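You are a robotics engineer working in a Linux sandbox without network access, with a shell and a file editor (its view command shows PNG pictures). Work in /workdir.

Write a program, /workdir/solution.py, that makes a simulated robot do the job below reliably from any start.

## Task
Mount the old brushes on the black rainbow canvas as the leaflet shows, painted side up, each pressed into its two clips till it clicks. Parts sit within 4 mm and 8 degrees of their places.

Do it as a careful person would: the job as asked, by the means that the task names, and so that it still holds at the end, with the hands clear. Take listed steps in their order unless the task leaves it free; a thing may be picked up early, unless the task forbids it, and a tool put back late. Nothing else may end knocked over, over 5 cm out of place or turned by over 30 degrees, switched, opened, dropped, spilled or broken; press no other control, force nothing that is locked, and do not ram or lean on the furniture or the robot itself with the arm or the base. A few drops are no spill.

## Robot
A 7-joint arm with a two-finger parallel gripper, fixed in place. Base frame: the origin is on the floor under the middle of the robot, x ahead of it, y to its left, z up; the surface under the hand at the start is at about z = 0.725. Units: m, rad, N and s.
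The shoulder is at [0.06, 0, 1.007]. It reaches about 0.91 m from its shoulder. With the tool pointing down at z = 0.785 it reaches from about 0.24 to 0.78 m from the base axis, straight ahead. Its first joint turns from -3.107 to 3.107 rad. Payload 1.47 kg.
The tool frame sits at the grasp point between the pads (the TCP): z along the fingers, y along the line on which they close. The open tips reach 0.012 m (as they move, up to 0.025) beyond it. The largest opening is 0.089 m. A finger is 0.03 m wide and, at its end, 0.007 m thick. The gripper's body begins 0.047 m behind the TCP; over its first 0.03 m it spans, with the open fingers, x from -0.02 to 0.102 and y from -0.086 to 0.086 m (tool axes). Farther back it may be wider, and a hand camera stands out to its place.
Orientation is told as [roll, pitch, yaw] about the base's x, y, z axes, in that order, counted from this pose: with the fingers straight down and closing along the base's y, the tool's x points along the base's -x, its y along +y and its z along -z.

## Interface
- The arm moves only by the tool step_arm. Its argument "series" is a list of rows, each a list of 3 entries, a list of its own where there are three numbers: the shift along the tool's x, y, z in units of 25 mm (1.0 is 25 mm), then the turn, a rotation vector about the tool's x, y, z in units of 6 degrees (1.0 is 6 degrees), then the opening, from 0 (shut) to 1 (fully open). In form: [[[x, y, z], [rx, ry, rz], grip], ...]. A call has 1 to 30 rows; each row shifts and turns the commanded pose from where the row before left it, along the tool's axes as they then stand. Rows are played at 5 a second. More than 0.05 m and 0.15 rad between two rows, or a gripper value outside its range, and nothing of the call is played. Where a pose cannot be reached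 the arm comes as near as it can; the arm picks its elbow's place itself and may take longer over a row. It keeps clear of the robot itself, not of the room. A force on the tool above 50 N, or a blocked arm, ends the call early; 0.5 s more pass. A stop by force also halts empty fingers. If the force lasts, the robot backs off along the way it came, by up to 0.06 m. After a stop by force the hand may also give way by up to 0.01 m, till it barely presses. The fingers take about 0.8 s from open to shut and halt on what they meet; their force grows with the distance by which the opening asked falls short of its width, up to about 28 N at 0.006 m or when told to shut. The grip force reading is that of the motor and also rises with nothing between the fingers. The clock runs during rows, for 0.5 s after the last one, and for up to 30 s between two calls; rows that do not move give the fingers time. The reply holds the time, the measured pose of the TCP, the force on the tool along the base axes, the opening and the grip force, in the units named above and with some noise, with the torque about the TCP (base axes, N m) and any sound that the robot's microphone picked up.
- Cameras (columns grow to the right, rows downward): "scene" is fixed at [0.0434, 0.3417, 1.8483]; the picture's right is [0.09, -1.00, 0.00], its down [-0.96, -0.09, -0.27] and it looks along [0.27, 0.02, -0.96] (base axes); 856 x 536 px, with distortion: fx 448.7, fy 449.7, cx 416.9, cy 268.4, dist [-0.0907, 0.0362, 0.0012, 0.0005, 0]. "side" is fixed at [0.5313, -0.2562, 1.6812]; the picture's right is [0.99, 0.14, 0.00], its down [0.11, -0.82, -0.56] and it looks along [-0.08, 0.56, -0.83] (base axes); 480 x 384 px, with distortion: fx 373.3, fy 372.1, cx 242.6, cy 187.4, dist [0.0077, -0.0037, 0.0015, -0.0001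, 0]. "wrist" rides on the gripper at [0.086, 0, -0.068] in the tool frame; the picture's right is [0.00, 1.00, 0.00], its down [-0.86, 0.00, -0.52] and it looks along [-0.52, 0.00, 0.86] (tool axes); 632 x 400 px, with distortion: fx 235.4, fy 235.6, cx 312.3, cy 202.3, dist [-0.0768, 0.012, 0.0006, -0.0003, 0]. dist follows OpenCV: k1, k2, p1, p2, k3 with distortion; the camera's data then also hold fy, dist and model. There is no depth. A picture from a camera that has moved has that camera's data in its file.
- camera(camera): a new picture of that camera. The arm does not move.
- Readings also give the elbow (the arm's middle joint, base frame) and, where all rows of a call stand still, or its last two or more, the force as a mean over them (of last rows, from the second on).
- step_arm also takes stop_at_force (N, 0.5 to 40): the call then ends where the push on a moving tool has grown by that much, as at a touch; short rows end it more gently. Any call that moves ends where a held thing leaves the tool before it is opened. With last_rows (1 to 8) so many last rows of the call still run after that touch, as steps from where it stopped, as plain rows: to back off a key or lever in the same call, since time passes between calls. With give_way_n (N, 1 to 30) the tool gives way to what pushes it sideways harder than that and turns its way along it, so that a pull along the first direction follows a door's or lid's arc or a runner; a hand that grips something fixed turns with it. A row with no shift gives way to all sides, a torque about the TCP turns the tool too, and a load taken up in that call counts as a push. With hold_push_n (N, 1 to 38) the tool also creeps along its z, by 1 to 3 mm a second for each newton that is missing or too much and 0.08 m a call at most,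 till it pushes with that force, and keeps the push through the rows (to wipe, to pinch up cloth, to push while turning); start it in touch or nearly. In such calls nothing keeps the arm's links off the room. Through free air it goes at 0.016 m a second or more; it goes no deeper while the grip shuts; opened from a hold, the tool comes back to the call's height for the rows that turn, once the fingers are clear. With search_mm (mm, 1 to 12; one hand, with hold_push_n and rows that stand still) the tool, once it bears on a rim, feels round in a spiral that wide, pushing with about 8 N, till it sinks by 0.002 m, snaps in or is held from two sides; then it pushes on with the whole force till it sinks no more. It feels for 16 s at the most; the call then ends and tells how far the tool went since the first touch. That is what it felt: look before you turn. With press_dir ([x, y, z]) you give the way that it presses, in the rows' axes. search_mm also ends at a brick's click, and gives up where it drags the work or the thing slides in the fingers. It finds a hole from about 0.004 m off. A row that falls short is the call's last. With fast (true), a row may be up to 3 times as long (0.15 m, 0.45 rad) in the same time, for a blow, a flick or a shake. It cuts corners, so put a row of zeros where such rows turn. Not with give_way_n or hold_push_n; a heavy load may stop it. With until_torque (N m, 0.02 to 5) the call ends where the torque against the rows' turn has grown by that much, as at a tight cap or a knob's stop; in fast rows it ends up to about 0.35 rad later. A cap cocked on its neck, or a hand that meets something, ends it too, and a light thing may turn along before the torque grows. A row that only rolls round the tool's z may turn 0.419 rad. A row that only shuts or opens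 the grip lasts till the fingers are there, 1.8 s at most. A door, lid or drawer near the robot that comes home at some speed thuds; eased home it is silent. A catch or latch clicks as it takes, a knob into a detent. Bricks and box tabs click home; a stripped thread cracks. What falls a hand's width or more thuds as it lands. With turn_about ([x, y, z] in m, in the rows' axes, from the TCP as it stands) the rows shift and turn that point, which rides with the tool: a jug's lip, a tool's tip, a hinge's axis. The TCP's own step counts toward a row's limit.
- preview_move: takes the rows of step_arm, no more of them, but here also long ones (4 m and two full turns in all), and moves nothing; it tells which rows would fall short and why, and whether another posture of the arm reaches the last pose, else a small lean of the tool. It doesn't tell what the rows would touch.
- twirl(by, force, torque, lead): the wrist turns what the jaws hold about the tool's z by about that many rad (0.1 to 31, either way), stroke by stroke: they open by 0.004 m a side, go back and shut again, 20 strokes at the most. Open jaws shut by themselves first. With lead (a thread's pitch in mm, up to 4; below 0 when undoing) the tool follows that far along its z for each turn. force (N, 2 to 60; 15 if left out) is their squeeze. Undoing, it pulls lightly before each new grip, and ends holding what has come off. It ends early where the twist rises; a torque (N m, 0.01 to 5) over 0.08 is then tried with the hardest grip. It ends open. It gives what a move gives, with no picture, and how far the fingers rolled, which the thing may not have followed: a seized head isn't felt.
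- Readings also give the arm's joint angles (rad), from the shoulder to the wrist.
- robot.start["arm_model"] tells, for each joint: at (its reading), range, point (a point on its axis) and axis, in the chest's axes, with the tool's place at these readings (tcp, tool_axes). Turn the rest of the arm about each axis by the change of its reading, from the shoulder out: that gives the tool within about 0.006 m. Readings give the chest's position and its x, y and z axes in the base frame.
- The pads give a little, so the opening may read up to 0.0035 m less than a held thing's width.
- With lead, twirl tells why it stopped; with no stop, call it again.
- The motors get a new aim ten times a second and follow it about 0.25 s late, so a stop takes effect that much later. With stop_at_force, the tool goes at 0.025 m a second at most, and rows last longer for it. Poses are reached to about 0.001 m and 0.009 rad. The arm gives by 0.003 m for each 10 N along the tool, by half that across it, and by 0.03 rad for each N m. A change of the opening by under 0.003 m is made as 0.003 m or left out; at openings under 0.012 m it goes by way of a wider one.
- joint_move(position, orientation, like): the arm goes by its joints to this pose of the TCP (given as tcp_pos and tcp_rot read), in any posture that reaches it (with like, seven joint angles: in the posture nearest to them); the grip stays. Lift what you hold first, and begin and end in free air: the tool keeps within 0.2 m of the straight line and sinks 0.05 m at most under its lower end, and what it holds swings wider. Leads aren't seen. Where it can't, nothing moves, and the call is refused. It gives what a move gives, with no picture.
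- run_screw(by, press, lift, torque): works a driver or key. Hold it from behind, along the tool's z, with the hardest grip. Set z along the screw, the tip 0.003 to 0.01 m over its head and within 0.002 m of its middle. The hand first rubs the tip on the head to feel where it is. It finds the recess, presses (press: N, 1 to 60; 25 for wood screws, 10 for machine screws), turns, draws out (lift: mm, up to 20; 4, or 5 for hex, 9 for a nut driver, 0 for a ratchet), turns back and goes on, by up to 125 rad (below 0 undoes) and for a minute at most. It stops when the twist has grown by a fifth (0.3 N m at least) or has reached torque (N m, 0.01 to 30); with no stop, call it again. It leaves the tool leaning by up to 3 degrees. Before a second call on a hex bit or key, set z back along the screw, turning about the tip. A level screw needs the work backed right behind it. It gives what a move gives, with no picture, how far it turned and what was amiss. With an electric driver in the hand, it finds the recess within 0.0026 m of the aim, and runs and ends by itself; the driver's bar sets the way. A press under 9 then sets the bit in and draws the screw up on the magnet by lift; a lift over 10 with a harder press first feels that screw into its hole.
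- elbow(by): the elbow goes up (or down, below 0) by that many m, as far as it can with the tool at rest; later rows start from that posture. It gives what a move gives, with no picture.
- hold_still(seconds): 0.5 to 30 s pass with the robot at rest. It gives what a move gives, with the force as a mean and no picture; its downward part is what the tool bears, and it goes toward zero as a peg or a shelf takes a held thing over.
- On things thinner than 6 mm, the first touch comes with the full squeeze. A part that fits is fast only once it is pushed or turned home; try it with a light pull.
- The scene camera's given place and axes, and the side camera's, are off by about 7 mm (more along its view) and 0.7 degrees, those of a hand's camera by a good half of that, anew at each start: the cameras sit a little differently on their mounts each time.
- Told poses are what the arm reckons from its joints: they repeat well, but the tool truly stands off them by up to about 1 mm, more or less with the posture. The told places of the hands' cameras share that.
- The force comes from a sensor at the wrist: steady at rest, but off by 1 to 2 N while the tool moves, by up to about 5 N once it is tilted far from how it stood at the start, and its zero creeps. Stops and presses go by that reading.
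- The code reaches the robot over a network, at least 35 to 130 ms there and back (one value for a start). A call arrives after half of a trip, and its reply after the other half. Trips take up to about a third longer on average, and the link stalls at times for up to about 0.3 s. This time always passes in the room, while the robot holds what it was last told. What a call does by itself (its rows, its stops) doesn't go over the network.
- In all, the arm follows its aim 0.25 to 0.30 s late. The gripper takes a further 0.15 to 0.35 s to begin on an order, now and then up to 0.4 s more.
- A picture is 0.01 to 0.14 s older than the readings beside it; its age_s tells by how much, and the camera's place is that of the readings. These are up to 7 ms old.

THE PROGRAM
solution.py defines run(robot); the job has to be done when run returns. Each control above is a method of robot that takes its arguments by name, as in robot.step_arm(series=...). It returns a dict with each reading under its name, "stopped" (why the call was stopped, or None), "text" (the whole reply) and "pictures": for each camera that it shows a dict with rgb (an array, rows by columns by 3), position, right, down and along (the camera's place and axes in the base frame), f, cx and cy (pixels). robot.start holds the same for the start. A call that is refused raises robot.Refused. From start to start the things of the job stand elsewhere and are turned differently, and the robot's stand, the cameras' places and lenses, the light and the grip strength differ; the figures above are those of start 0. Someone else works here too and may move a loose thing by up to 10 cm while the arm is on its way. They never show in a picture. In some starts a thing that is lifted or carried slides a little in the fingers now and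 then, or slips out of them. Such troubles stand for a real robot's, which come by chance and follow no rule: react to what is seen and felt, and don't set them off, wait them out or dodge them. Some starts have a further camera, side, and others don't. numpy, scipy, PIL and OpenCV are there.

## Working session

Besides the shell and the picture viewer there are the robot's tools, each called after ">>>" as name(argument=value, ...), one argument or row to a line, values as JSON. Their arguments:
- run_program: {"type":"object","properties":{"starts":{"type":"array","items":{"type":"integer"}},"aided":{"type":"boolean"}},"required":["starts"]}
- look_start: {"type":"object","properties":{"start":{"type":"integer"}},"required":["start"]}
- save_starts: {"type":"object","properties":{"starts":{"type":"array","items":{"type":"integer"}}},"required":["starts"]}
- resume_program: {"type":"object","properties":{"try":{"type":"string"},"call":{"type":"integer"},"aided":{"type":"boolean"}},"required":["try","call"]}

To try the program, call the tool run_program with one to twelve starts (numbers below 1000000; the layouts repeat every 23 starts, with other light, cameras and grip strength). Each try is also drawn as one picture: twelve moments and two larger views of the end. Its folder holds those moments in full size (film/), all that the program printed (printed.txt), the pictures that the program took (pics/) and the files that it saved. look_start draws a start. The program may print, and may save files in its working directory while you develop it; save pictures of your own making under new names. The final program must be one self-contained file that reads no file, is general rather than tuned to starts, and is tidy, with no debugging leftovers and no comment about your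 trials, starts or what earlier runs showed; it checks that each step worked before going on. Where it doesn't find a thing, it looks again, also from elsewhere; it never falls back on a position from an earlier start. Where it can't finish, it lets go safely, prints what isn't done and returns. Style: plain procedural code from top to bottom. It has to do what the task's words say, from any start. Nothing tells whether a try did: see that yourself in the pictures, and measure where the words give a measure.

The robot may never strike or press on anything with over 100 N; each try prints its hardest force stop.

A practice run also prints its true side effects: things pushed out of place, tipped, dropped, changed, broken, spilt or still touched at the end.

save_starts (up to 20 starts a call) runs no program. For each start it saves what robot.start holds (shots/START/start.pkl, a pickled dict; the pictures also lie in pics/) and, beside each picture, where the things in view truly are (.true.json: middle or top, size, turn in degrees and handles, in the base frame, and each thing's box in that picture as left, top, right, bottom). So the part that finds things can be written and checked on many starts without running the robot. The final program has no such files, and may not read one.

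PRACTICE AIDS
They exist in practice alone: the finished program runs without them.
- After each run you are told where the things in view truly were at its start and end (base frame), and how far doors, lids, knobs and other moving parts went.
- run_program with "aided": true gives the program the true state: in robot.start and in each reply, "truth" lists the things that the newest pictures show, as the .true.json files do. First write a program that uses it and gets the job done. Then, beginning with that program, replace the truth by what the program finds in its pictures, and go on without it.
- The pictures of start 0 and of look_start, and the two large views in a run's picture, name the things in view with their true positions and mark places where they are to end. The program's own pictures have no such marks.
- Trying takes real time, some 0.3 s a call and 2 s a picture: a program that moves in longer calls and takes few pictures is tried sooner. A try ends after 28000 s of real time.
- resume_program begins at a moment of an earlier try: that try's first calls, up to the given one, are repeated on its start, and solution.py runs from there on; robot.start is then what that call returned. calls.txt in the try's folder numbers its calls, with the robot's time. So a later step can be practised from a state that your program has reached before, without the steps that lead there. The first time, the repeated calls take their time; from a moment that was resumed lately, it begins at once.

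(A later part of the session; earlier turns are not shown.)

```bash
cd /workdir && python - <<'E'
L=[l.split() for l in open('runs/023_start135/calls.txt')];t0=0;out=''
for l in L:
    n,t=int(l[0]),float(l[1])
    if 437<=n<=850: out+=('\n%d:'%n if l[3]=='camera' else ' %.1f'%(t-t0))
    t0=t
print('\n'.join(x for x in out.split('\n') if len(x)>22))
E
```

```text
440: 1.6 1.8 1.1 1.2 1.1 2.2
449: 1.5 2.6 1.5 1.4 2.1 1.4 1.1 2.0 1.0 2.3
462: 1.5 2.9 1.4 1.5 2.0 1.7 1.5 1.0 1.9 1.2 2.1
476: 1.5 2.9 1.2 1.5 2.0 1.5 1.0 1.3 1.0 2.2
489: 1.6 2.9 1.2 1.8 1.1 1.0 2.7 1.2 1.5 2.0 1.1 1.2 1.4 1.1 1.8 2.7 1.4 1.5 2.0 1.5 1.0 1.6 1.0 2.3
516: 1.5 2.8 1.2 1.5 2.0 1.5 1.0 1.3 1.0 2.1
529: 1.5 2.9 1.4 1.3 1.0 1.9 2.6 1.3 1.4 2.1 1.4 1.1 1.2 1.1 2.1
563: 1.6 2.9 1.2 1.5 1.0 1.4 1.3 2.0
588: 1.8 2.0 0.8 1.2 1.1 2.7 1.2 1.5
600: 1.6 1.8 1.1 1.2 1.1 2.0
609: 1.5 2.7 1.2 1.5 2.0 1.3 1.2 1.2 1.1 1.8 2.6 1.3 1.5 2.0 1.5 1.0 1.7 1.1 2.0
631: 2.0 2.9 1.2 1.5 2.0 1.5 1.0 1.7 1.1 2.0
644: 1.5 2.8 1.3 1.4 2.1 1.4 1.1 2.0 1.0 2.3
657: 1.5 2.9 1.4 1.3 1.0 1.1 2.8 1.3 1.4 2.1 1.2 1.2 1.3 1.0 1.9 2.7 1.2 1.5 2.0 1.5 1.0 2.0 1.1 2.2
684: 1.5 2.7 1.2 1.3 1.0 1.9 2.2 1.3 1.1 2.2
741: 1.1 1.8 1.1 1.2 1.1 2.0
750: 1.9 2.6 1.3 1.4 2.1 1.6 1.6 1.3 1.0 1.9 2.4 1.3 1.4 2.0 1.5 1.1 1.6 1.0 2.3
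772: 1.9 2.7 1.2 1.5 2.0 1.5 1.0 1.3 1.0 2.1
785: 1.6 2.8 1.5 1.2 1.1 1.8 2.5 1.2 1.5 2.0 1.5 1.0 1.3 1.0 2.3
803: 1.5 2.9 1.4 1.5 2.0 1.5 1.0 1.5 1.0 2.1
816: 1.7 2.6 1.5 1.4 2.1 1.4 1.1 1.7 1.0 2.1
829: 1.5 1.9 0.8 0.9 0.9 0.8 0.8 1.1 1.0 2.1
842: 1.6 2.6 1.2 1.3 1.1 3.5
```

```bash
cd /workdir && cat > solution.py <<'E'
def run(robot):
    print([line for line in robot.start["text"].splitlines() if "stop" in line or "heard" in line])
E
```

```text
(no output)
```

>>> resume_program(
  try="023_start135",
  call=605,
)

```text
start 135: the program ran to its end; ended at 910 s after 0 calls; force stops 0; side effects: none; picture: runs/025_start135/film.png
truly, at the start (base frame, m): black rainbow canvas middle [0.45, -0.112, 0.744], turned -90.0 degrees; flat green brush middle [0.331, 0.27, 0.749], turned -3.0 degrees; pointed green brush middle [0.429, 0.341, 0.742], turned 3.0 degrees; flat yellow brush middle [0.285, 0.269, 0.749], turned -3.0 degrees; pointed yellow brush middle [0.451, -0.46, 0.749], turned -178.0 degrees; pointed orange brush middle [0.635, -0.46, 0.749], turned -178.0 degrees; flat orange brush middle [0.515, 0.258, 0.749], turned -3.0 degrees; flat red brush middle [0.469, 0.258, 0.749], turned -3.0 degrees; pointed red brush middle [0.638, 0.274, 0.731], turned -36.0 degrees; flat pink brush middle [0.587, -0.45, 0.75], turned -169.0 degrees; pointed pink brush middle [0.314, -0.518, 0.731], turned 8.0 degrees; pointed purple brush middle [0.543, -0.471, 0.749], turned -178.0 degrees; flat purple brush middle [0.497, -0.465, 0.749], turned -178.0 degrees; pointed blue brush middle [0.561, 0.256, 0.749], turned -3.0 degrees; flat blue brush middle [0.405, -0.466, 0.749], turned -178.0 degrees; brush rest middle [0.423, 0.265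, 0.735], turned -93.0 degrees
truly, at the end (base frame, m): black rainbow canvas middle [0.449, -0.107, 0.744], turned -89.0 degrees; flat green brush middle [0.447, 0.069, 0.757], turned -89.0 degrees; pointed green brush middle [0.443, 0.041, 0.757], turned -89.0 degrees; flat yellow brush middle [0.443, 0.015, 0.757], turned -89.0 degrees; pointed yellow brush middle [0.431, -0.013, 0.757], turned -89.0 degrees; pointed orange brush middle [0.438, -0.04, 0.757], turned -89.0 degrees; flat orange brush middle [0.442, -0.067, 0.757], turned -89.0 degrees; flat red brush middle [0.448, -0.093, 0.757], turned -89.0 degrees; pointed red brush middle [0.445, -0.12, 0.757], turned -89.0 degrees; flat pink brush middle [0.439, -0.148, 0.757], turned -89.0 degrees; pointed pink brush middle [0.439, -0.175, 0.757], turned -89.0 degrees; pointed purple brush middle [0.455, -0.201, 0.757], turned -89.0 degrees; flat purple brush middle [0.445, -0.229, 0.757], turned -89.0 degrees; pointed blue brush middle [0.45, -0.255, 0.758], turned -89.0 degrees; flat blue brush middle [0.405, -0.466, 0.749], turned -178.0 degrees; brush picture leaflet middle [0.714, -0.094, 0.858], turned -89.0 degrees
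[]
```

>>> resume_program(
  try="023_start135",
  call=838,
)

```text
start 135: the program ran to its end; ended at 1270 s after 0 calls; force stops 0; side effects: none; picture: runs/026_start135/film.png
truly, at the start (base frame, m): black rainbow canvas middle [0.45, -0.112, 0.744], turned -90.0 degrees; flat green brush middle [0.331, 0.27, 0.749], turned -3.0 degrees; pointed green brush middle [0.429, 0.341, 0.742], turned 3.0 degrees; flat yellow brush middle [0.285, 0.269, 0.749], turned -3.0 degrees; pointed yellow brush middle [0.451, -0.46, 0.749], turned -178.0 degrees; pointed orange brush middle [0.635, -0.46, 0.749], turned -178.0 degrees; flat orange brush middle [0.515, 0.258, 0.749], turned -3.0 degrees; flat red brush middle [0.469, 0.258, 0.749], turned -3.0 degrees; pointed red brush middle [0.638, 0.274, 0.731], turned -36.0 degrees; flat pink brush middle [0.587, -0.45, 0.75], turned -169.0 degrees; pointed pink brush middle [0.314, -0.518, 0.731], turned 8.0 degrees; pointed purple brush middle [0.543, -0.471, 0.749], turned -178.0 degrees; flat purple brush middle [0.497, -0.465, 0.749], turned -178.0 degrees; pointed blue brush middle [0.561, 0.256, 0.749], turned -3.0 degrees; flat blue brush middle [0.405, -0.466, 0.749], turned -178.0 degrees; brush rest middle [0.423, 0.265, 0.735], turned -93.0 degrees
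truly, at the end (base frame, m): black rainbow canvas middle [0.447, -0.103, 0.744], turned -89.0 degrees; flat green brush middle [0.445, 0.072, 0.757], turned -89.0 degrees; pointed green brush middle [0.442, 0.045, 0.757], turned -89.0 degrees; flat yellow brush middle [0.441, 0.018, 0.757], turned -89.0 degrees; pointed yellow brush middle [0.429, -0.009, 0.757], turned -89.0 degrees; pointed orange brush middle [0.436, -0.036, 0.757], turned -89.0 degrees; flat orange brush middle [0.44, -0.063, 0.757], turned -89.0 degrees; flat red brush middle [0.447, -0.09, 0.757], turned -89.0 degrees; pointed red brush middle [0.443, -0.117, 0.757], turned -89.0 degrees; flat pink brush middle [0.437, -0.144, 0.757], turned -89.0 degrees; pointed pink brush middle [0.437, -0.171, 0.757], turned -89.0 degrees; pointed purple brush middle [0.453, -0.197, 0.757], turned -89.0 degrees; flat purple brush middle [0.442, -0.225, 0.757], turned -89.0 degrees; pointed blue brush middle [0.446, -0.251, 0.757], turned -89.0 degrees; flat blue brush middle [0.405, -0.466, 0.749], turned -178.0 degrees; brush rest middle [0.497, -0.471, 0.735], turned -88.0 degrees
[]
```

```bash
cd /workdir && python clean.py && wc -l solution.py && cat solution.py | head -400
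```

```text
undefined set()
S set only set() S never set set()
1408 lines; longest 125 over 130: 0
1408 solution.py
"""Mounts the fourteen painted brushes in their clips on the rainbow canvas, lane by lane.

The hand camera finds the canvas and the loose brushes. Each brush is looked at from close by, gripped, laid on the
lips of its clips, checked for place and roll, and pressed home until the clips are heard to click.
"""
from types import SimpleNamespace

import cv2
import numpy as np
from scipy.optimize import least_squares
from scipy.spatial.transform import Rotation

# Sizes of the kit, in m. Canvas axes: u to the right along the paint, v from the paint to the pegs.
TABLE_Z = 0.725
CANVAS_Z = REST_Z = TABLE_Z + 0.018
HALF_U, HALF_V = 0.202, 0.126
LANES = 14
LANE_PITCH = 0.027
LANE_U = (np.arange(LANES) - 6.5) * LANE_PITCH
PEG_V = np.array([103, 99.25, 94.5, 78.75, 90.25, 95, 98.75, 96, 83.5, 83.75, 113.75, 91, 105.5, 86]) / 1000
CLIP_V = np.array([26.75, 27.5, 25.5, 21.5, 23, 20.25, 29.5, 28, 23.5, 27.5, 28.5, 25.25, 25.25, 24.75]) / 1000
CLIP_GAP = 0.058
PEG_HEIGHT = 0.020
SEAT_HEIGHT = 0.014
TIP_TO_PEG = 0.0059
RADIUS = 0.006
PAINT_SKEW = 0.13  # rad by which a handle's paint is off its upper face

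# The leaflet's order: two lanes for each colour; a head width of 0 stands for a pointed brush.
COLOURS = ["green", "yellow", "orange", "red", "pink", "purple", "blue"]
LENGTH = np.array([195, 194, 188, 180, 190, 194, 188, 191, 179, 179, 207, 184, 203, 180]) / 1000
HEAD_WIDTH = np.array([20, 0, 22, 0, 0, 19, 20, 0, 18, 0, 0, 23, 0, 19]) / 1000
PAINT_RGB = np.array([[150, 205, 70], [235, 225, 70], [230, 140, 55], [215, 55, 55],
                      [230, 120, 180], [170, 75, 190], [55, 125, 210]], float)

UP = np.array([0.0, 0.0, 1.0])
S = SimpleNamespace()  # what is known of the robot and of the table


class GiveUp(Exception):
    """The job can't go on safely."""


def unit(a):
    return np.asarray(a, float) / np.linalg.norm(a)


def wrap(angle):
    return (angle + np.pi) % (2 * np.pi) - np.pi


def turn(vector):
    return cv2.Rodrigues(np.asarray(vector, float))[0]


def turn_vector(matrix):
    return Rotation.from_matrix(matrix).as_rotvec()


def level(angle):
    return np.array([np.cos(angle), np.sin(angle), 0.0])


def bearing(a):
    return np.arctan2(a[1], a[0])


# ---------------------------------------------------------------- cameras

def make_view(picture, on_hand=True, opening=0.0):
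    u, _, vt = np.linalg.svd(np.array([picture["right"], picture["down"], picture["along"]], float).T)
    return SimpleNamespace(rgb=np.asarray(picture["rgb"], np.float32), axes=u @ vt, on_hand=on_hand, opening=opening,
                           place=np.array(picture["position"], float), dist=np.array(picture.get("dist", [0] * 5), float),
                           focal=np.array([picture["f"], picture.get("fy", picture["f"])], float),
                           middle=np.array([picture["cx"], picture["cy"]], float))


def eye(view):
    """Place and axes of a view's camera, corrected for how the hand camera sits on its mount."""
    if not view.on_hand:
        return view.place, view.axes
    return view.place + view.axes @ S.mount[:3], view.axes @ turn(S.mount[3:])


def project(view, points):
    place, axes = eye(view)
    c = (points - place) @ axes
    depth = np.maximum(c[..., 2], 0.5 * np.hypot(c[..., 0], c[..., 1]) + 1e-9)
    x, y = c[..., 0] / depth, c[..., 1] / depth
    k1, k2, p1, p2, k3 = view.dist
    r2 = x * x + y * y
    k = 1 + r2 * (k1 + r2 * (k2 + r2 * k3))
    bent = np.stack([x * k + 2 * p1 * x * y + p2 * (r2 + 2 * x * x), y * k + p1 * (r2 + 2 * y * y) + 2 * p2 * x * y], -1)
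    return bent * view.focal + view.middle


def sample(view, points, image=None):
    """Colours at a 2-d array of points, and where these are in the picture and not behind the fingers."""
    px = project(view, points).astype(np.float32)
    height, width = view.rgb.shape[:2]
    x, y = px[..., 0], px[..., 1]
    seen = (x > 1) & (x < width - 2) & (y > 1) & (y < height - 2)
    if view.on_hand:
        side, down = np.abs(x - view.middle[0]) / view.focal[0], (y - view.middle[1]) / view.focal[1]
        inner = view.opening * 4.0
        outer = inner + 0.17 + 0.55 * np.maximum(down - 0.1, 0) + 1.5 * np.maximum(down - 0.5, 0)
        seen &= ~((down > 0.06) & (side > inner - 0.04) & (side < outer)) & (down < 0.6)
    return cv2.remap(view.rgb if image is None else image, x, y, cv2.INTER_LINEAR), seen


def grid(origin, across, along):
    """Points origin + across[j] + along[i] as rows by columns."""
    return origin + across[None, :, :] + along[:, None, :]


def peak(values):
    """Index of each row's maximum, refined by a parabola, and its height."""
    rows = np.arange(len(values))
    i = np.clip(values.argmax(1), 1, values.shape[1] - 2)
    a, b, c = values[rows, i - 1], values[rows, i], values[rows, i + 1]
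    return i + np.clip(0.5 * (a - c) / np.minimum(a - 2 * b + c, -1e-9), -1, 1), b


# ---------------------------------------------------------------- canvas

def canvas_axes(canvas=None):
    yaw = (S.canvas if canvas is None else canvas)[2]
    return level(yaw), level(yaw + np.pi / 2)


def on_canvas(u, v, height=0.0, canvas=None):
    """Base-frame place of canvas coordinates; a canvas pose is [x, y, yaw]."""
    canvas = S.canvas if canvas is None else canvas
    eu, ev = canvas_axes(canvas)
    along = np.multiply.outer
    return np.append(canvas[:2], CANVAS_Z) + along(u, eu) + along(v, ev) + along(height, UP)


def in_canvas(points, canvas=None):
    canvas = S.canvas if canvas is None else canvas
    return (points - np.append(canvas[:2], CANVAS_Z)) @ np.array([*canvas_axes(canvas), UP]).T


def spot_canvas(view):
    """Rough canvas pose from its row of paint bands and its black face, with the match's quality."""
    step, size, pad = 0.005, 360, 64
    ticks = (np.arange(size) - size / 2) * step
    points = grid(np.array([0.06, 0, CANVAS_Z]), np.outer(ticks, [1, 0, 0]), np.outer(ticks, [0, 1, 0]))
    rgb, seen = sample(view, points, cv2.GaussianBlur(view.rgb, (0, 0), 1.5))
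    rgb = cv2.GaussianBlur(rgb, (0, 0), 1.0)
    marks = [((k - 3) * 0.054 + du, -0.108, PAINT_RGB[k]) for k in range(7) for du in (-0.014, 0.014)]
    marks += [(u, v, [65, 65, 68]) for u in (-0.185, -0.06, 0.06, 0.185) for v in (-0.02, 0.108)]
    marks += [(u, v, [185, 170, 135]) for u, v in ((-0.216, -0.1), (0.216, -0.1), (-0.216, 0.1), (0.216, 0.1),
                                                   (-0.1, 0.14), (0.1, 0.14))]
    opponent = np.array([[1, -1, 0], [0.5, 0.5, -1], [0.25, 0.25, 0.25]], np.float32).T
    wanted = np.array([m[2] for m in marks], np.float32) @ opponent
    wanted[:, 2] -= wanted[:, 2].mean()
    found = rgb @ opponent
    found[..., 2] -= np.percentile(view.rgb, [25, 90]).mean() * 0.75
    found = np.pad(found * seen[..., None], ((pad, pad), (pad, pad), (0, 0)))
    energy, seen = (found ** 2).sum(-1), np.pad(seen, pad).astype(np.float32)
    best = (-1, None)
    for yaw in np.radians(np.arange(0, 360, 4)):
        product, power = np.zeros((2, size, size), np.float32)
        for (u, v, _), colour in zip(marks, wanted):
            dx, dy = pad + np.round((level(yaw) * u + level(yaw + np.pi / 2) * v)[:2] / step).astype(int)
            window = np.s_[dy:dy + size, dx:dx + size]
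            product += found[window] @ colour
            power += energy[window] + (1 - seen[window]) * 0.3 * (colour @ colour)
        match = product / np.sqrt((power + 1) * (wanted ** 2).sum())
        at = np.unravel_index(match.argmax(), match.shape)
        if match[at] > best[0]:
            best = (match[at], np.append(points[at][:2], wrap(yaw)))
    return best[1], best[0]


def canvas_marks(view, canvas, reach, free_lanes):
    """Finds the canvas's edges and chalk lines near where they are expected.

    Rows: the pixel's ray in camera axes, the line's normal in (u, v), its offset along that, a weight."""
    camera = in_canvas(eye(view)[0], canvas)
    spots = []
    for sign in (-1, 1):
        if sign * camera[0] < HALF_U + 0.005:
            spots += [(sign * HALF_U, v, sign, 0, 0) for v in np.arange(-0.04, 0.12, 0.008)]
        if sign * camera[1] < HALF_V + 0.005:
            spots += [(u, sign * HALF_V, 0, sign, 0) for u in np.arange(-0.192, 0.193, 0.008)]
    if reach < 0.007:
        spots += [(LANE_U[k], v, 1, 0, 1) for k in free_lanes for v in np.arange(-0.02, PEG_V[k] - 0.014, 0.012)]
    spots = np.array(spots)
    step = 0.0003
    offsets = np.arange(-reach - 0.003, reach + 0.003, step)
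    normal, chalk = spots[:, 2:4], spots[:, 4] > 0
    profiles, seen = 0, True
    for slide in np.linspace(-0.003, 0.003, 5):
        uv = spots[:, None, :2] + offsets[None, :, None] * normal[:, None] + slide * normal[:, None, ::-1]
        rgb, visible = sample(view, on_canvas(uv[..., 0], uv[..., 1], canvas=canvas))
        profiles, seen = profiles + rgb / 5, seen & visible.all(1)
    profiles = cv2.GaussianBlur(profiles, (9, 1), 1.7)
    grey = profiles.mean(-1)
    ridge = grey[:, 10:-10] - np.maximum(grey[:, 2:-18], grey[:, 18:-2])
    change = profiles[:, 13:-7] - profiles[:, 7:-13]
    edge = np.where(normal[:, 1:] < 0, np.linalg.norm(change, axis=-1), change.mean(-1))
    index, strength = peak(np.where(chalk[:, None], ridge, edge))
    shift = offsets[10] + index * step
    good = seen & (strength > np.where(chalk, 4, 12)) & (np.abs(shift) < reach - 2 * step)
    uv = spots[:, :2] + shift[:, None] * normal
    place, axes = eye(view)
    rays = (on_canvas(uv[:, 0], uv[:, 1], canvas=canvas) - place) @ axes
    return np.column_stack([rays, normal, (spots[:, :2] * normal).sum(1), np.where(chalk, 1, 0.3)])[good], seen.sum()


def mark_errors(view, marks, canvas):
    place, axes = eye(view)
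    rays = marks[:, :3] @ axes.T
    points = in_canvas(place + rays * ((CANVAS_Z - place[2]) / rays[:, 2])[:, None], canvas)
    return (points[:, :2] * marks[:, 3:5]).sum(1) - marks[:, 5]


def fit_canvas(views, canvas, reaches, calibrate=False, free_lanes=range(LANES)):
    """Refines a canvas pose, and the camera's mounting if asked. Gives the pose and the share of marks that agree."""
    def errors(x):
        if calibrate:
            S.mount = x[3:]
        fit = [mark_errors(view, m, x[:3]) * m[:, 6] / scale for view, (m, _) in zip(views, marks)]
        return np.concatenate(fit + [(x[:3] - canvas) / [0.03, 0.03, 0.2], x[3:] / 0.02])

    for reach in reaches:
        marks = [canvas_marks(view, canvas, reach, free_lanes) for view in views]
        scale = max(reach / 15, 0.0004)
        first = np.append(canvas, S.mount) if calibrate else canvas
        x = least_squares(errors, first, loss="cauchy", x_scale=0.001, max_nfev=30).x
        errors(x)
        canvas = x[:3]
    agree = np.concatenate([m[np.abs(mark_errors(view, m, canvas)) < 0.0012] for view, (m, _) in zip(views, marks)])
    both_ways = min(np.count_nonzero(agree[:, 3]), np.count_nonzero(agree[:, 4])) >= 8
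    return canvas, both_ways * len(agree) / max(sum(count for _, count in marks), 1)


def pegs_seen(views, canvas):
    """The share of the pegs in view whose bright caps are where a canvas pose puts them."""
    angle, radius, found = np.arange(16) * np.pi / 4, np.repeat([0.001, 0.0045], 8), []
    points = on_canvas(LANE_U[:, None] + radius * np.cos(angle), PEG_V[:, None] + radius * np.sin(angle), PEG_HEIGHT, canvas)
    for view in views:
        rgb, seen = sample(view, points)
        light = np.log(rgb.min(-1) + 10)[seen.all(1)]
        found += [np.percentile(row[:8], 75) - np.median(row[8:]) > 0.17 for row in light]
    return np.mean(found or [0.0])


def pegs_agree(views, canvas):
    """Tells whether the pegs bear out a canvas pose, rather than one that is some lanes off."""
    one_lane = LANE_PITCH * canvas_axes(canvas)[0]
    shares = [pegs_seen(views, canvas + lanes * one_lane) for lanes in range(-5, 6)]
    return shares[5] >= max(0.5, *shares)


# ---------------------------------------------------------------- leaflet and room

LEAFLET_LEAN = np.radians(27)
LEAFLET_PICTURES = np.array([[[-148, 87], [-44, 71], [-57, 13], [-164, 31]],
                             [[45, 81], [153, 81], [153, 12], [45, 12]]]) / 1000


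def spot_leaflet(views):
    """Pose [x, y, yaw] of the leaflet's front edge from the two dark pictures at its foot, with their contrast."""
    pairs = []
    for corners in LEAFLET_PICTURES:
        for a, b in zip(corners, np.roll(corners, -1, 0)):
            inward = unit([(b - a)[1], -(b - a)[0]])
            pairs += [[a + t * (b - a) + d * inward for d in (0.008, -0.008)] for t in (0.2, 0.5, 0.8)]
    pairs = np.array(pairs).reshape(-1, 2)
    best = np.append(on_canvas(0, 0.2)[:2], S.canvas[2])
    for span, count in (([0.16, 0.16, 0.35], (41, 41, 15)), ([0.01, 0.01, 0.05], (11, 11, 11))):
        poses = best + np.stack(np.meshgrid(*[np.linspace(-s, s, n) for s, n in zip(span, count)]), -1).reshape(-1, 3)
        cos, sin, back = np.cos(poses[:, 2:]), np.sin(poses[:, 2:]), pairs[:, 1] * np.sin(LEAFLET_LEAN)
        points = np.stack([poses[:, :1] + cos * pairs[:, 0] - sin * back, poses[:, 1:2] + sin * pairs[:, 0] + cos * back,
                           TABLE_Z + 0 * cos + pairs[:, 1] * np.cos(LEAFLET_LEAN)], -1)
        total, number = 0, 0
        for view in views:
            white, seen = sample(view, points, np.log(cv2.GaussianBlur(view.rgb.min(-1), (0, 0), 2.0) + 30))
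            seen = seen[:, ::2] & seen[:, 1::2]
            total, number = total + np.clip(white[:, 1::2] - white[:, ::2], -1, 2) * seen, number + seen
        contrast = (total / np.maximum(number, 1)).mean(1)
        best = poses[contrast.argmax()]
    return best, contrast.max()


def leaflet_gap(points):
    across, back, _ = in_canvas(points, S.leaflet).T
    height = points[:, 2] - TABLE_Z
    front = height * np.sin(LEAFLET_LEAN) - back * np.cos(LEAFLET_LEAN)
    return np.linalg.norm(np.maximum([np.abs(across) - 0.21, np.max([front, back - 0.193, height - 0.265], 0)], 0), axis=0)


def room_gap(points):
    """Distance of points from the leaflet, and from the wall, sill and shelf round the table."""
    u, v, height = in_canvas(points, S.room).T
    return np.min([leaflet_gap(points), 0.4 - v, np.maximum(0.31 - v, 0.262 - height), np.maximum(u + 0.61, -0.08 - v)], 0)


# ---------------------------------------------------------------- arm

FULL_OPENING = 0.089
FINGER_END = 0.0245
CAMERA_AT = np.array([0.086, 0, -0.068])
CAMERA_AXES = np.array([[0, 1, 0], [-0.857, 0, -0.515], [-0.515, 0, 0.857]]).T
CARRY_Z = CANVAS_Z + 0.085
# Balls [x, y, z, radius] in tool axes that cover the camera, the gripper's body and the wrist.
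HAND = np.array([[x, y, z, 0.002] for x in (0.06, 0.105) for y in (-0.023, 0.023) for z in (-0.047, -0.095)]
                + [[0, y, z, 0.025] for y in (-0.045, 0.045) for z in (-0.06, -0.1)]
                + [[0.05, 0, -0.125, 0.03], [0, 0, -0.15, 0.055], [0, 0, -0.2, 0.05], [0, 0, -0.25, 0.055]])


def tool_axes(heading, lean=(0, 0, 0)):
    """Tool with the camera toward heading, and the fingers swung from straight down by the level vector lean."""
    return turn(np.cross(lean, UP)) @ np.array([level(heading), level(heading - np.pi / 2), -UP]).T


def heading_and_lean(axes):
    flat = axes[:, 2] * [1, 1, 0]
    lean = flat * np.arctan2(np.linalg.norm(flat), -axes[2, 2]) / (np.linalg.norm(flat) + 1e-12)
    return bearing(turn(np.cross(lean, UP)).T @ axes[:, 0]), lean


def outward(place):
    return bearing(place - S.shoulder)


def winding(place, axes):
    """How far the wrist is turned from having the camera on the side away from the robot."""
    return wrap(heading_and_lean(axes)[0] - outward(place))


def forward(joints):
    model, spin, shift, axes, points = S.model, np.eye(3), S.chest, [], []
    for axis, point, angle in zip(model["axis"], model["point"], joints - model["at"]):
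        axes.append(spin @ axis)
        points.append(spin @ point + shift)
        spin = spin @ turn(axis * angle)
        shift = points[-1] - spin @ point
    return spin @ model["tcp"] + shift, spin @ model["tool_axes"].T, np.array(axes), np.array(points)


def plain_joints(place, axes):
    """Joint angles for a pose with the elbow up, or None if the pose is too near the arm's limits."""
    joints, free = np.array([outward(place), 0.4, 0, 1.8, 0, 0.9, -winding(place, axes)]), [0, 1, 3, 4, 5, 6]
    for _ in range(25):
        at, turned, joint_axes, points = forward(joints)
        error = np.append(place - at, 0.3 * cv2.Rodrigues(axes @ turned.T)[0])
        if np.linalg.norm(error) < 2e-4:
            inside = 0.62 < joints[3] < 3.1 and joints[5] > 0.22 and abs(joints[4]) < 1.5 and abs(joints[6]) < 3.02
            return joints if inside else None
        jacobian = np.vstack([np.cross(joint_axes, at - points).T, 0.3 * joint_axes.T])[:, free]
        change = jacobian.T @ np.linalg.solve(jacobian @ jacobian.T + 1e-5 * np.eye(6), error)
        joints[free] += change * min(1, 0.5 / np.abs(change).max())
    return None


def hand_gap(place, axes):
    """Clearance of the hand and of what it holds."""
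    balls = HAND if S.held is None else np.vstack([HAND, np.column_stack([S.held, [0.008, 0.008]])])
    points = place + balls[:, :3] @ axes.T
    return min((room_gap(points) - balls[:, 3]).min(), (points[:len(HAND), 2] - HAND[:, 3]).min() - CANVAS_Z - 0.012)


def pose_gap(place, axes):
    """Clearance of hand and wrist in a pose; below zero if it can't be taken."""
    if np.linalg.norm(place - 0.247 * axes[:, 2] - S.shoulder) > 0.725:
        return -1.0
    joints = plain_joints(place, axes)
    return -1.0 if joints is None else min(hand_gap(place, axes), room_gap(forward(joints)[3][5:6])[0] - 0.085)


def poses_between(start, goal, step=0.045):
    """Poses along a straight line; the wrist turns the way that keeps it off its end stops."""
    (heading, lean), (_, goal_lean) = heading_and_lean(start[1]), heading_and_lean(goal[1])
    spin = winding(*goal) - winding(*start) + wrap(outward(goal[0]) - outward(start[0]))
    count = max(np.linalg.norm(goal[0] - start[0]) / step, np.hypot(spin, np.linalg.norm(goal_lean - lean)) / 0.125, 1)
    return [(start[0] + t * (goal[0] - start[0]), tool_axes(heading + t * spin, lean + t * (goal_lean - lean)))
            for t in np.linspace(0, 1, int(np.ceil(count)) + 1)[1:]]


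def note(reply):
    S.place = np.array(reply["tcp_pos"], float)
    S.axes = Rotation.from_euler("xyz", reply["tcp_rot"]).as_matrix() @ np.diag([-1.0, 1.0, -1.0])
    S.force, S.width = np.array(reply["ft_force"], float), reply["gripper_width"]
    S.joints = np.array(reply["joint angles"], float)
    S.clicked |= any(line.startswith("heard") and ("snap" in line or "click" in line) for line in reply["text"].splitlines())


def play(poses, in_touch=False, **options):
    """Sends the tool through the poses. Tells whether it got through without a stop."""
    for first in range(0, len(poses), 30):
        rows = []
        for place, axes in poses[first:first + 30]:
            shift, spin = (place - S.aim[0]) @ S.aim[1], turn_vector(S.aim[1].T @ axes)
            rows.append([(shift / 0.025).tolist(), (spin / np.radians(6)).tolist(), float(S.opening / FULL_OPENING)])
            S.aim = (place, axes)
        reply = S.robot.step_arm(series=rows, **options)
```

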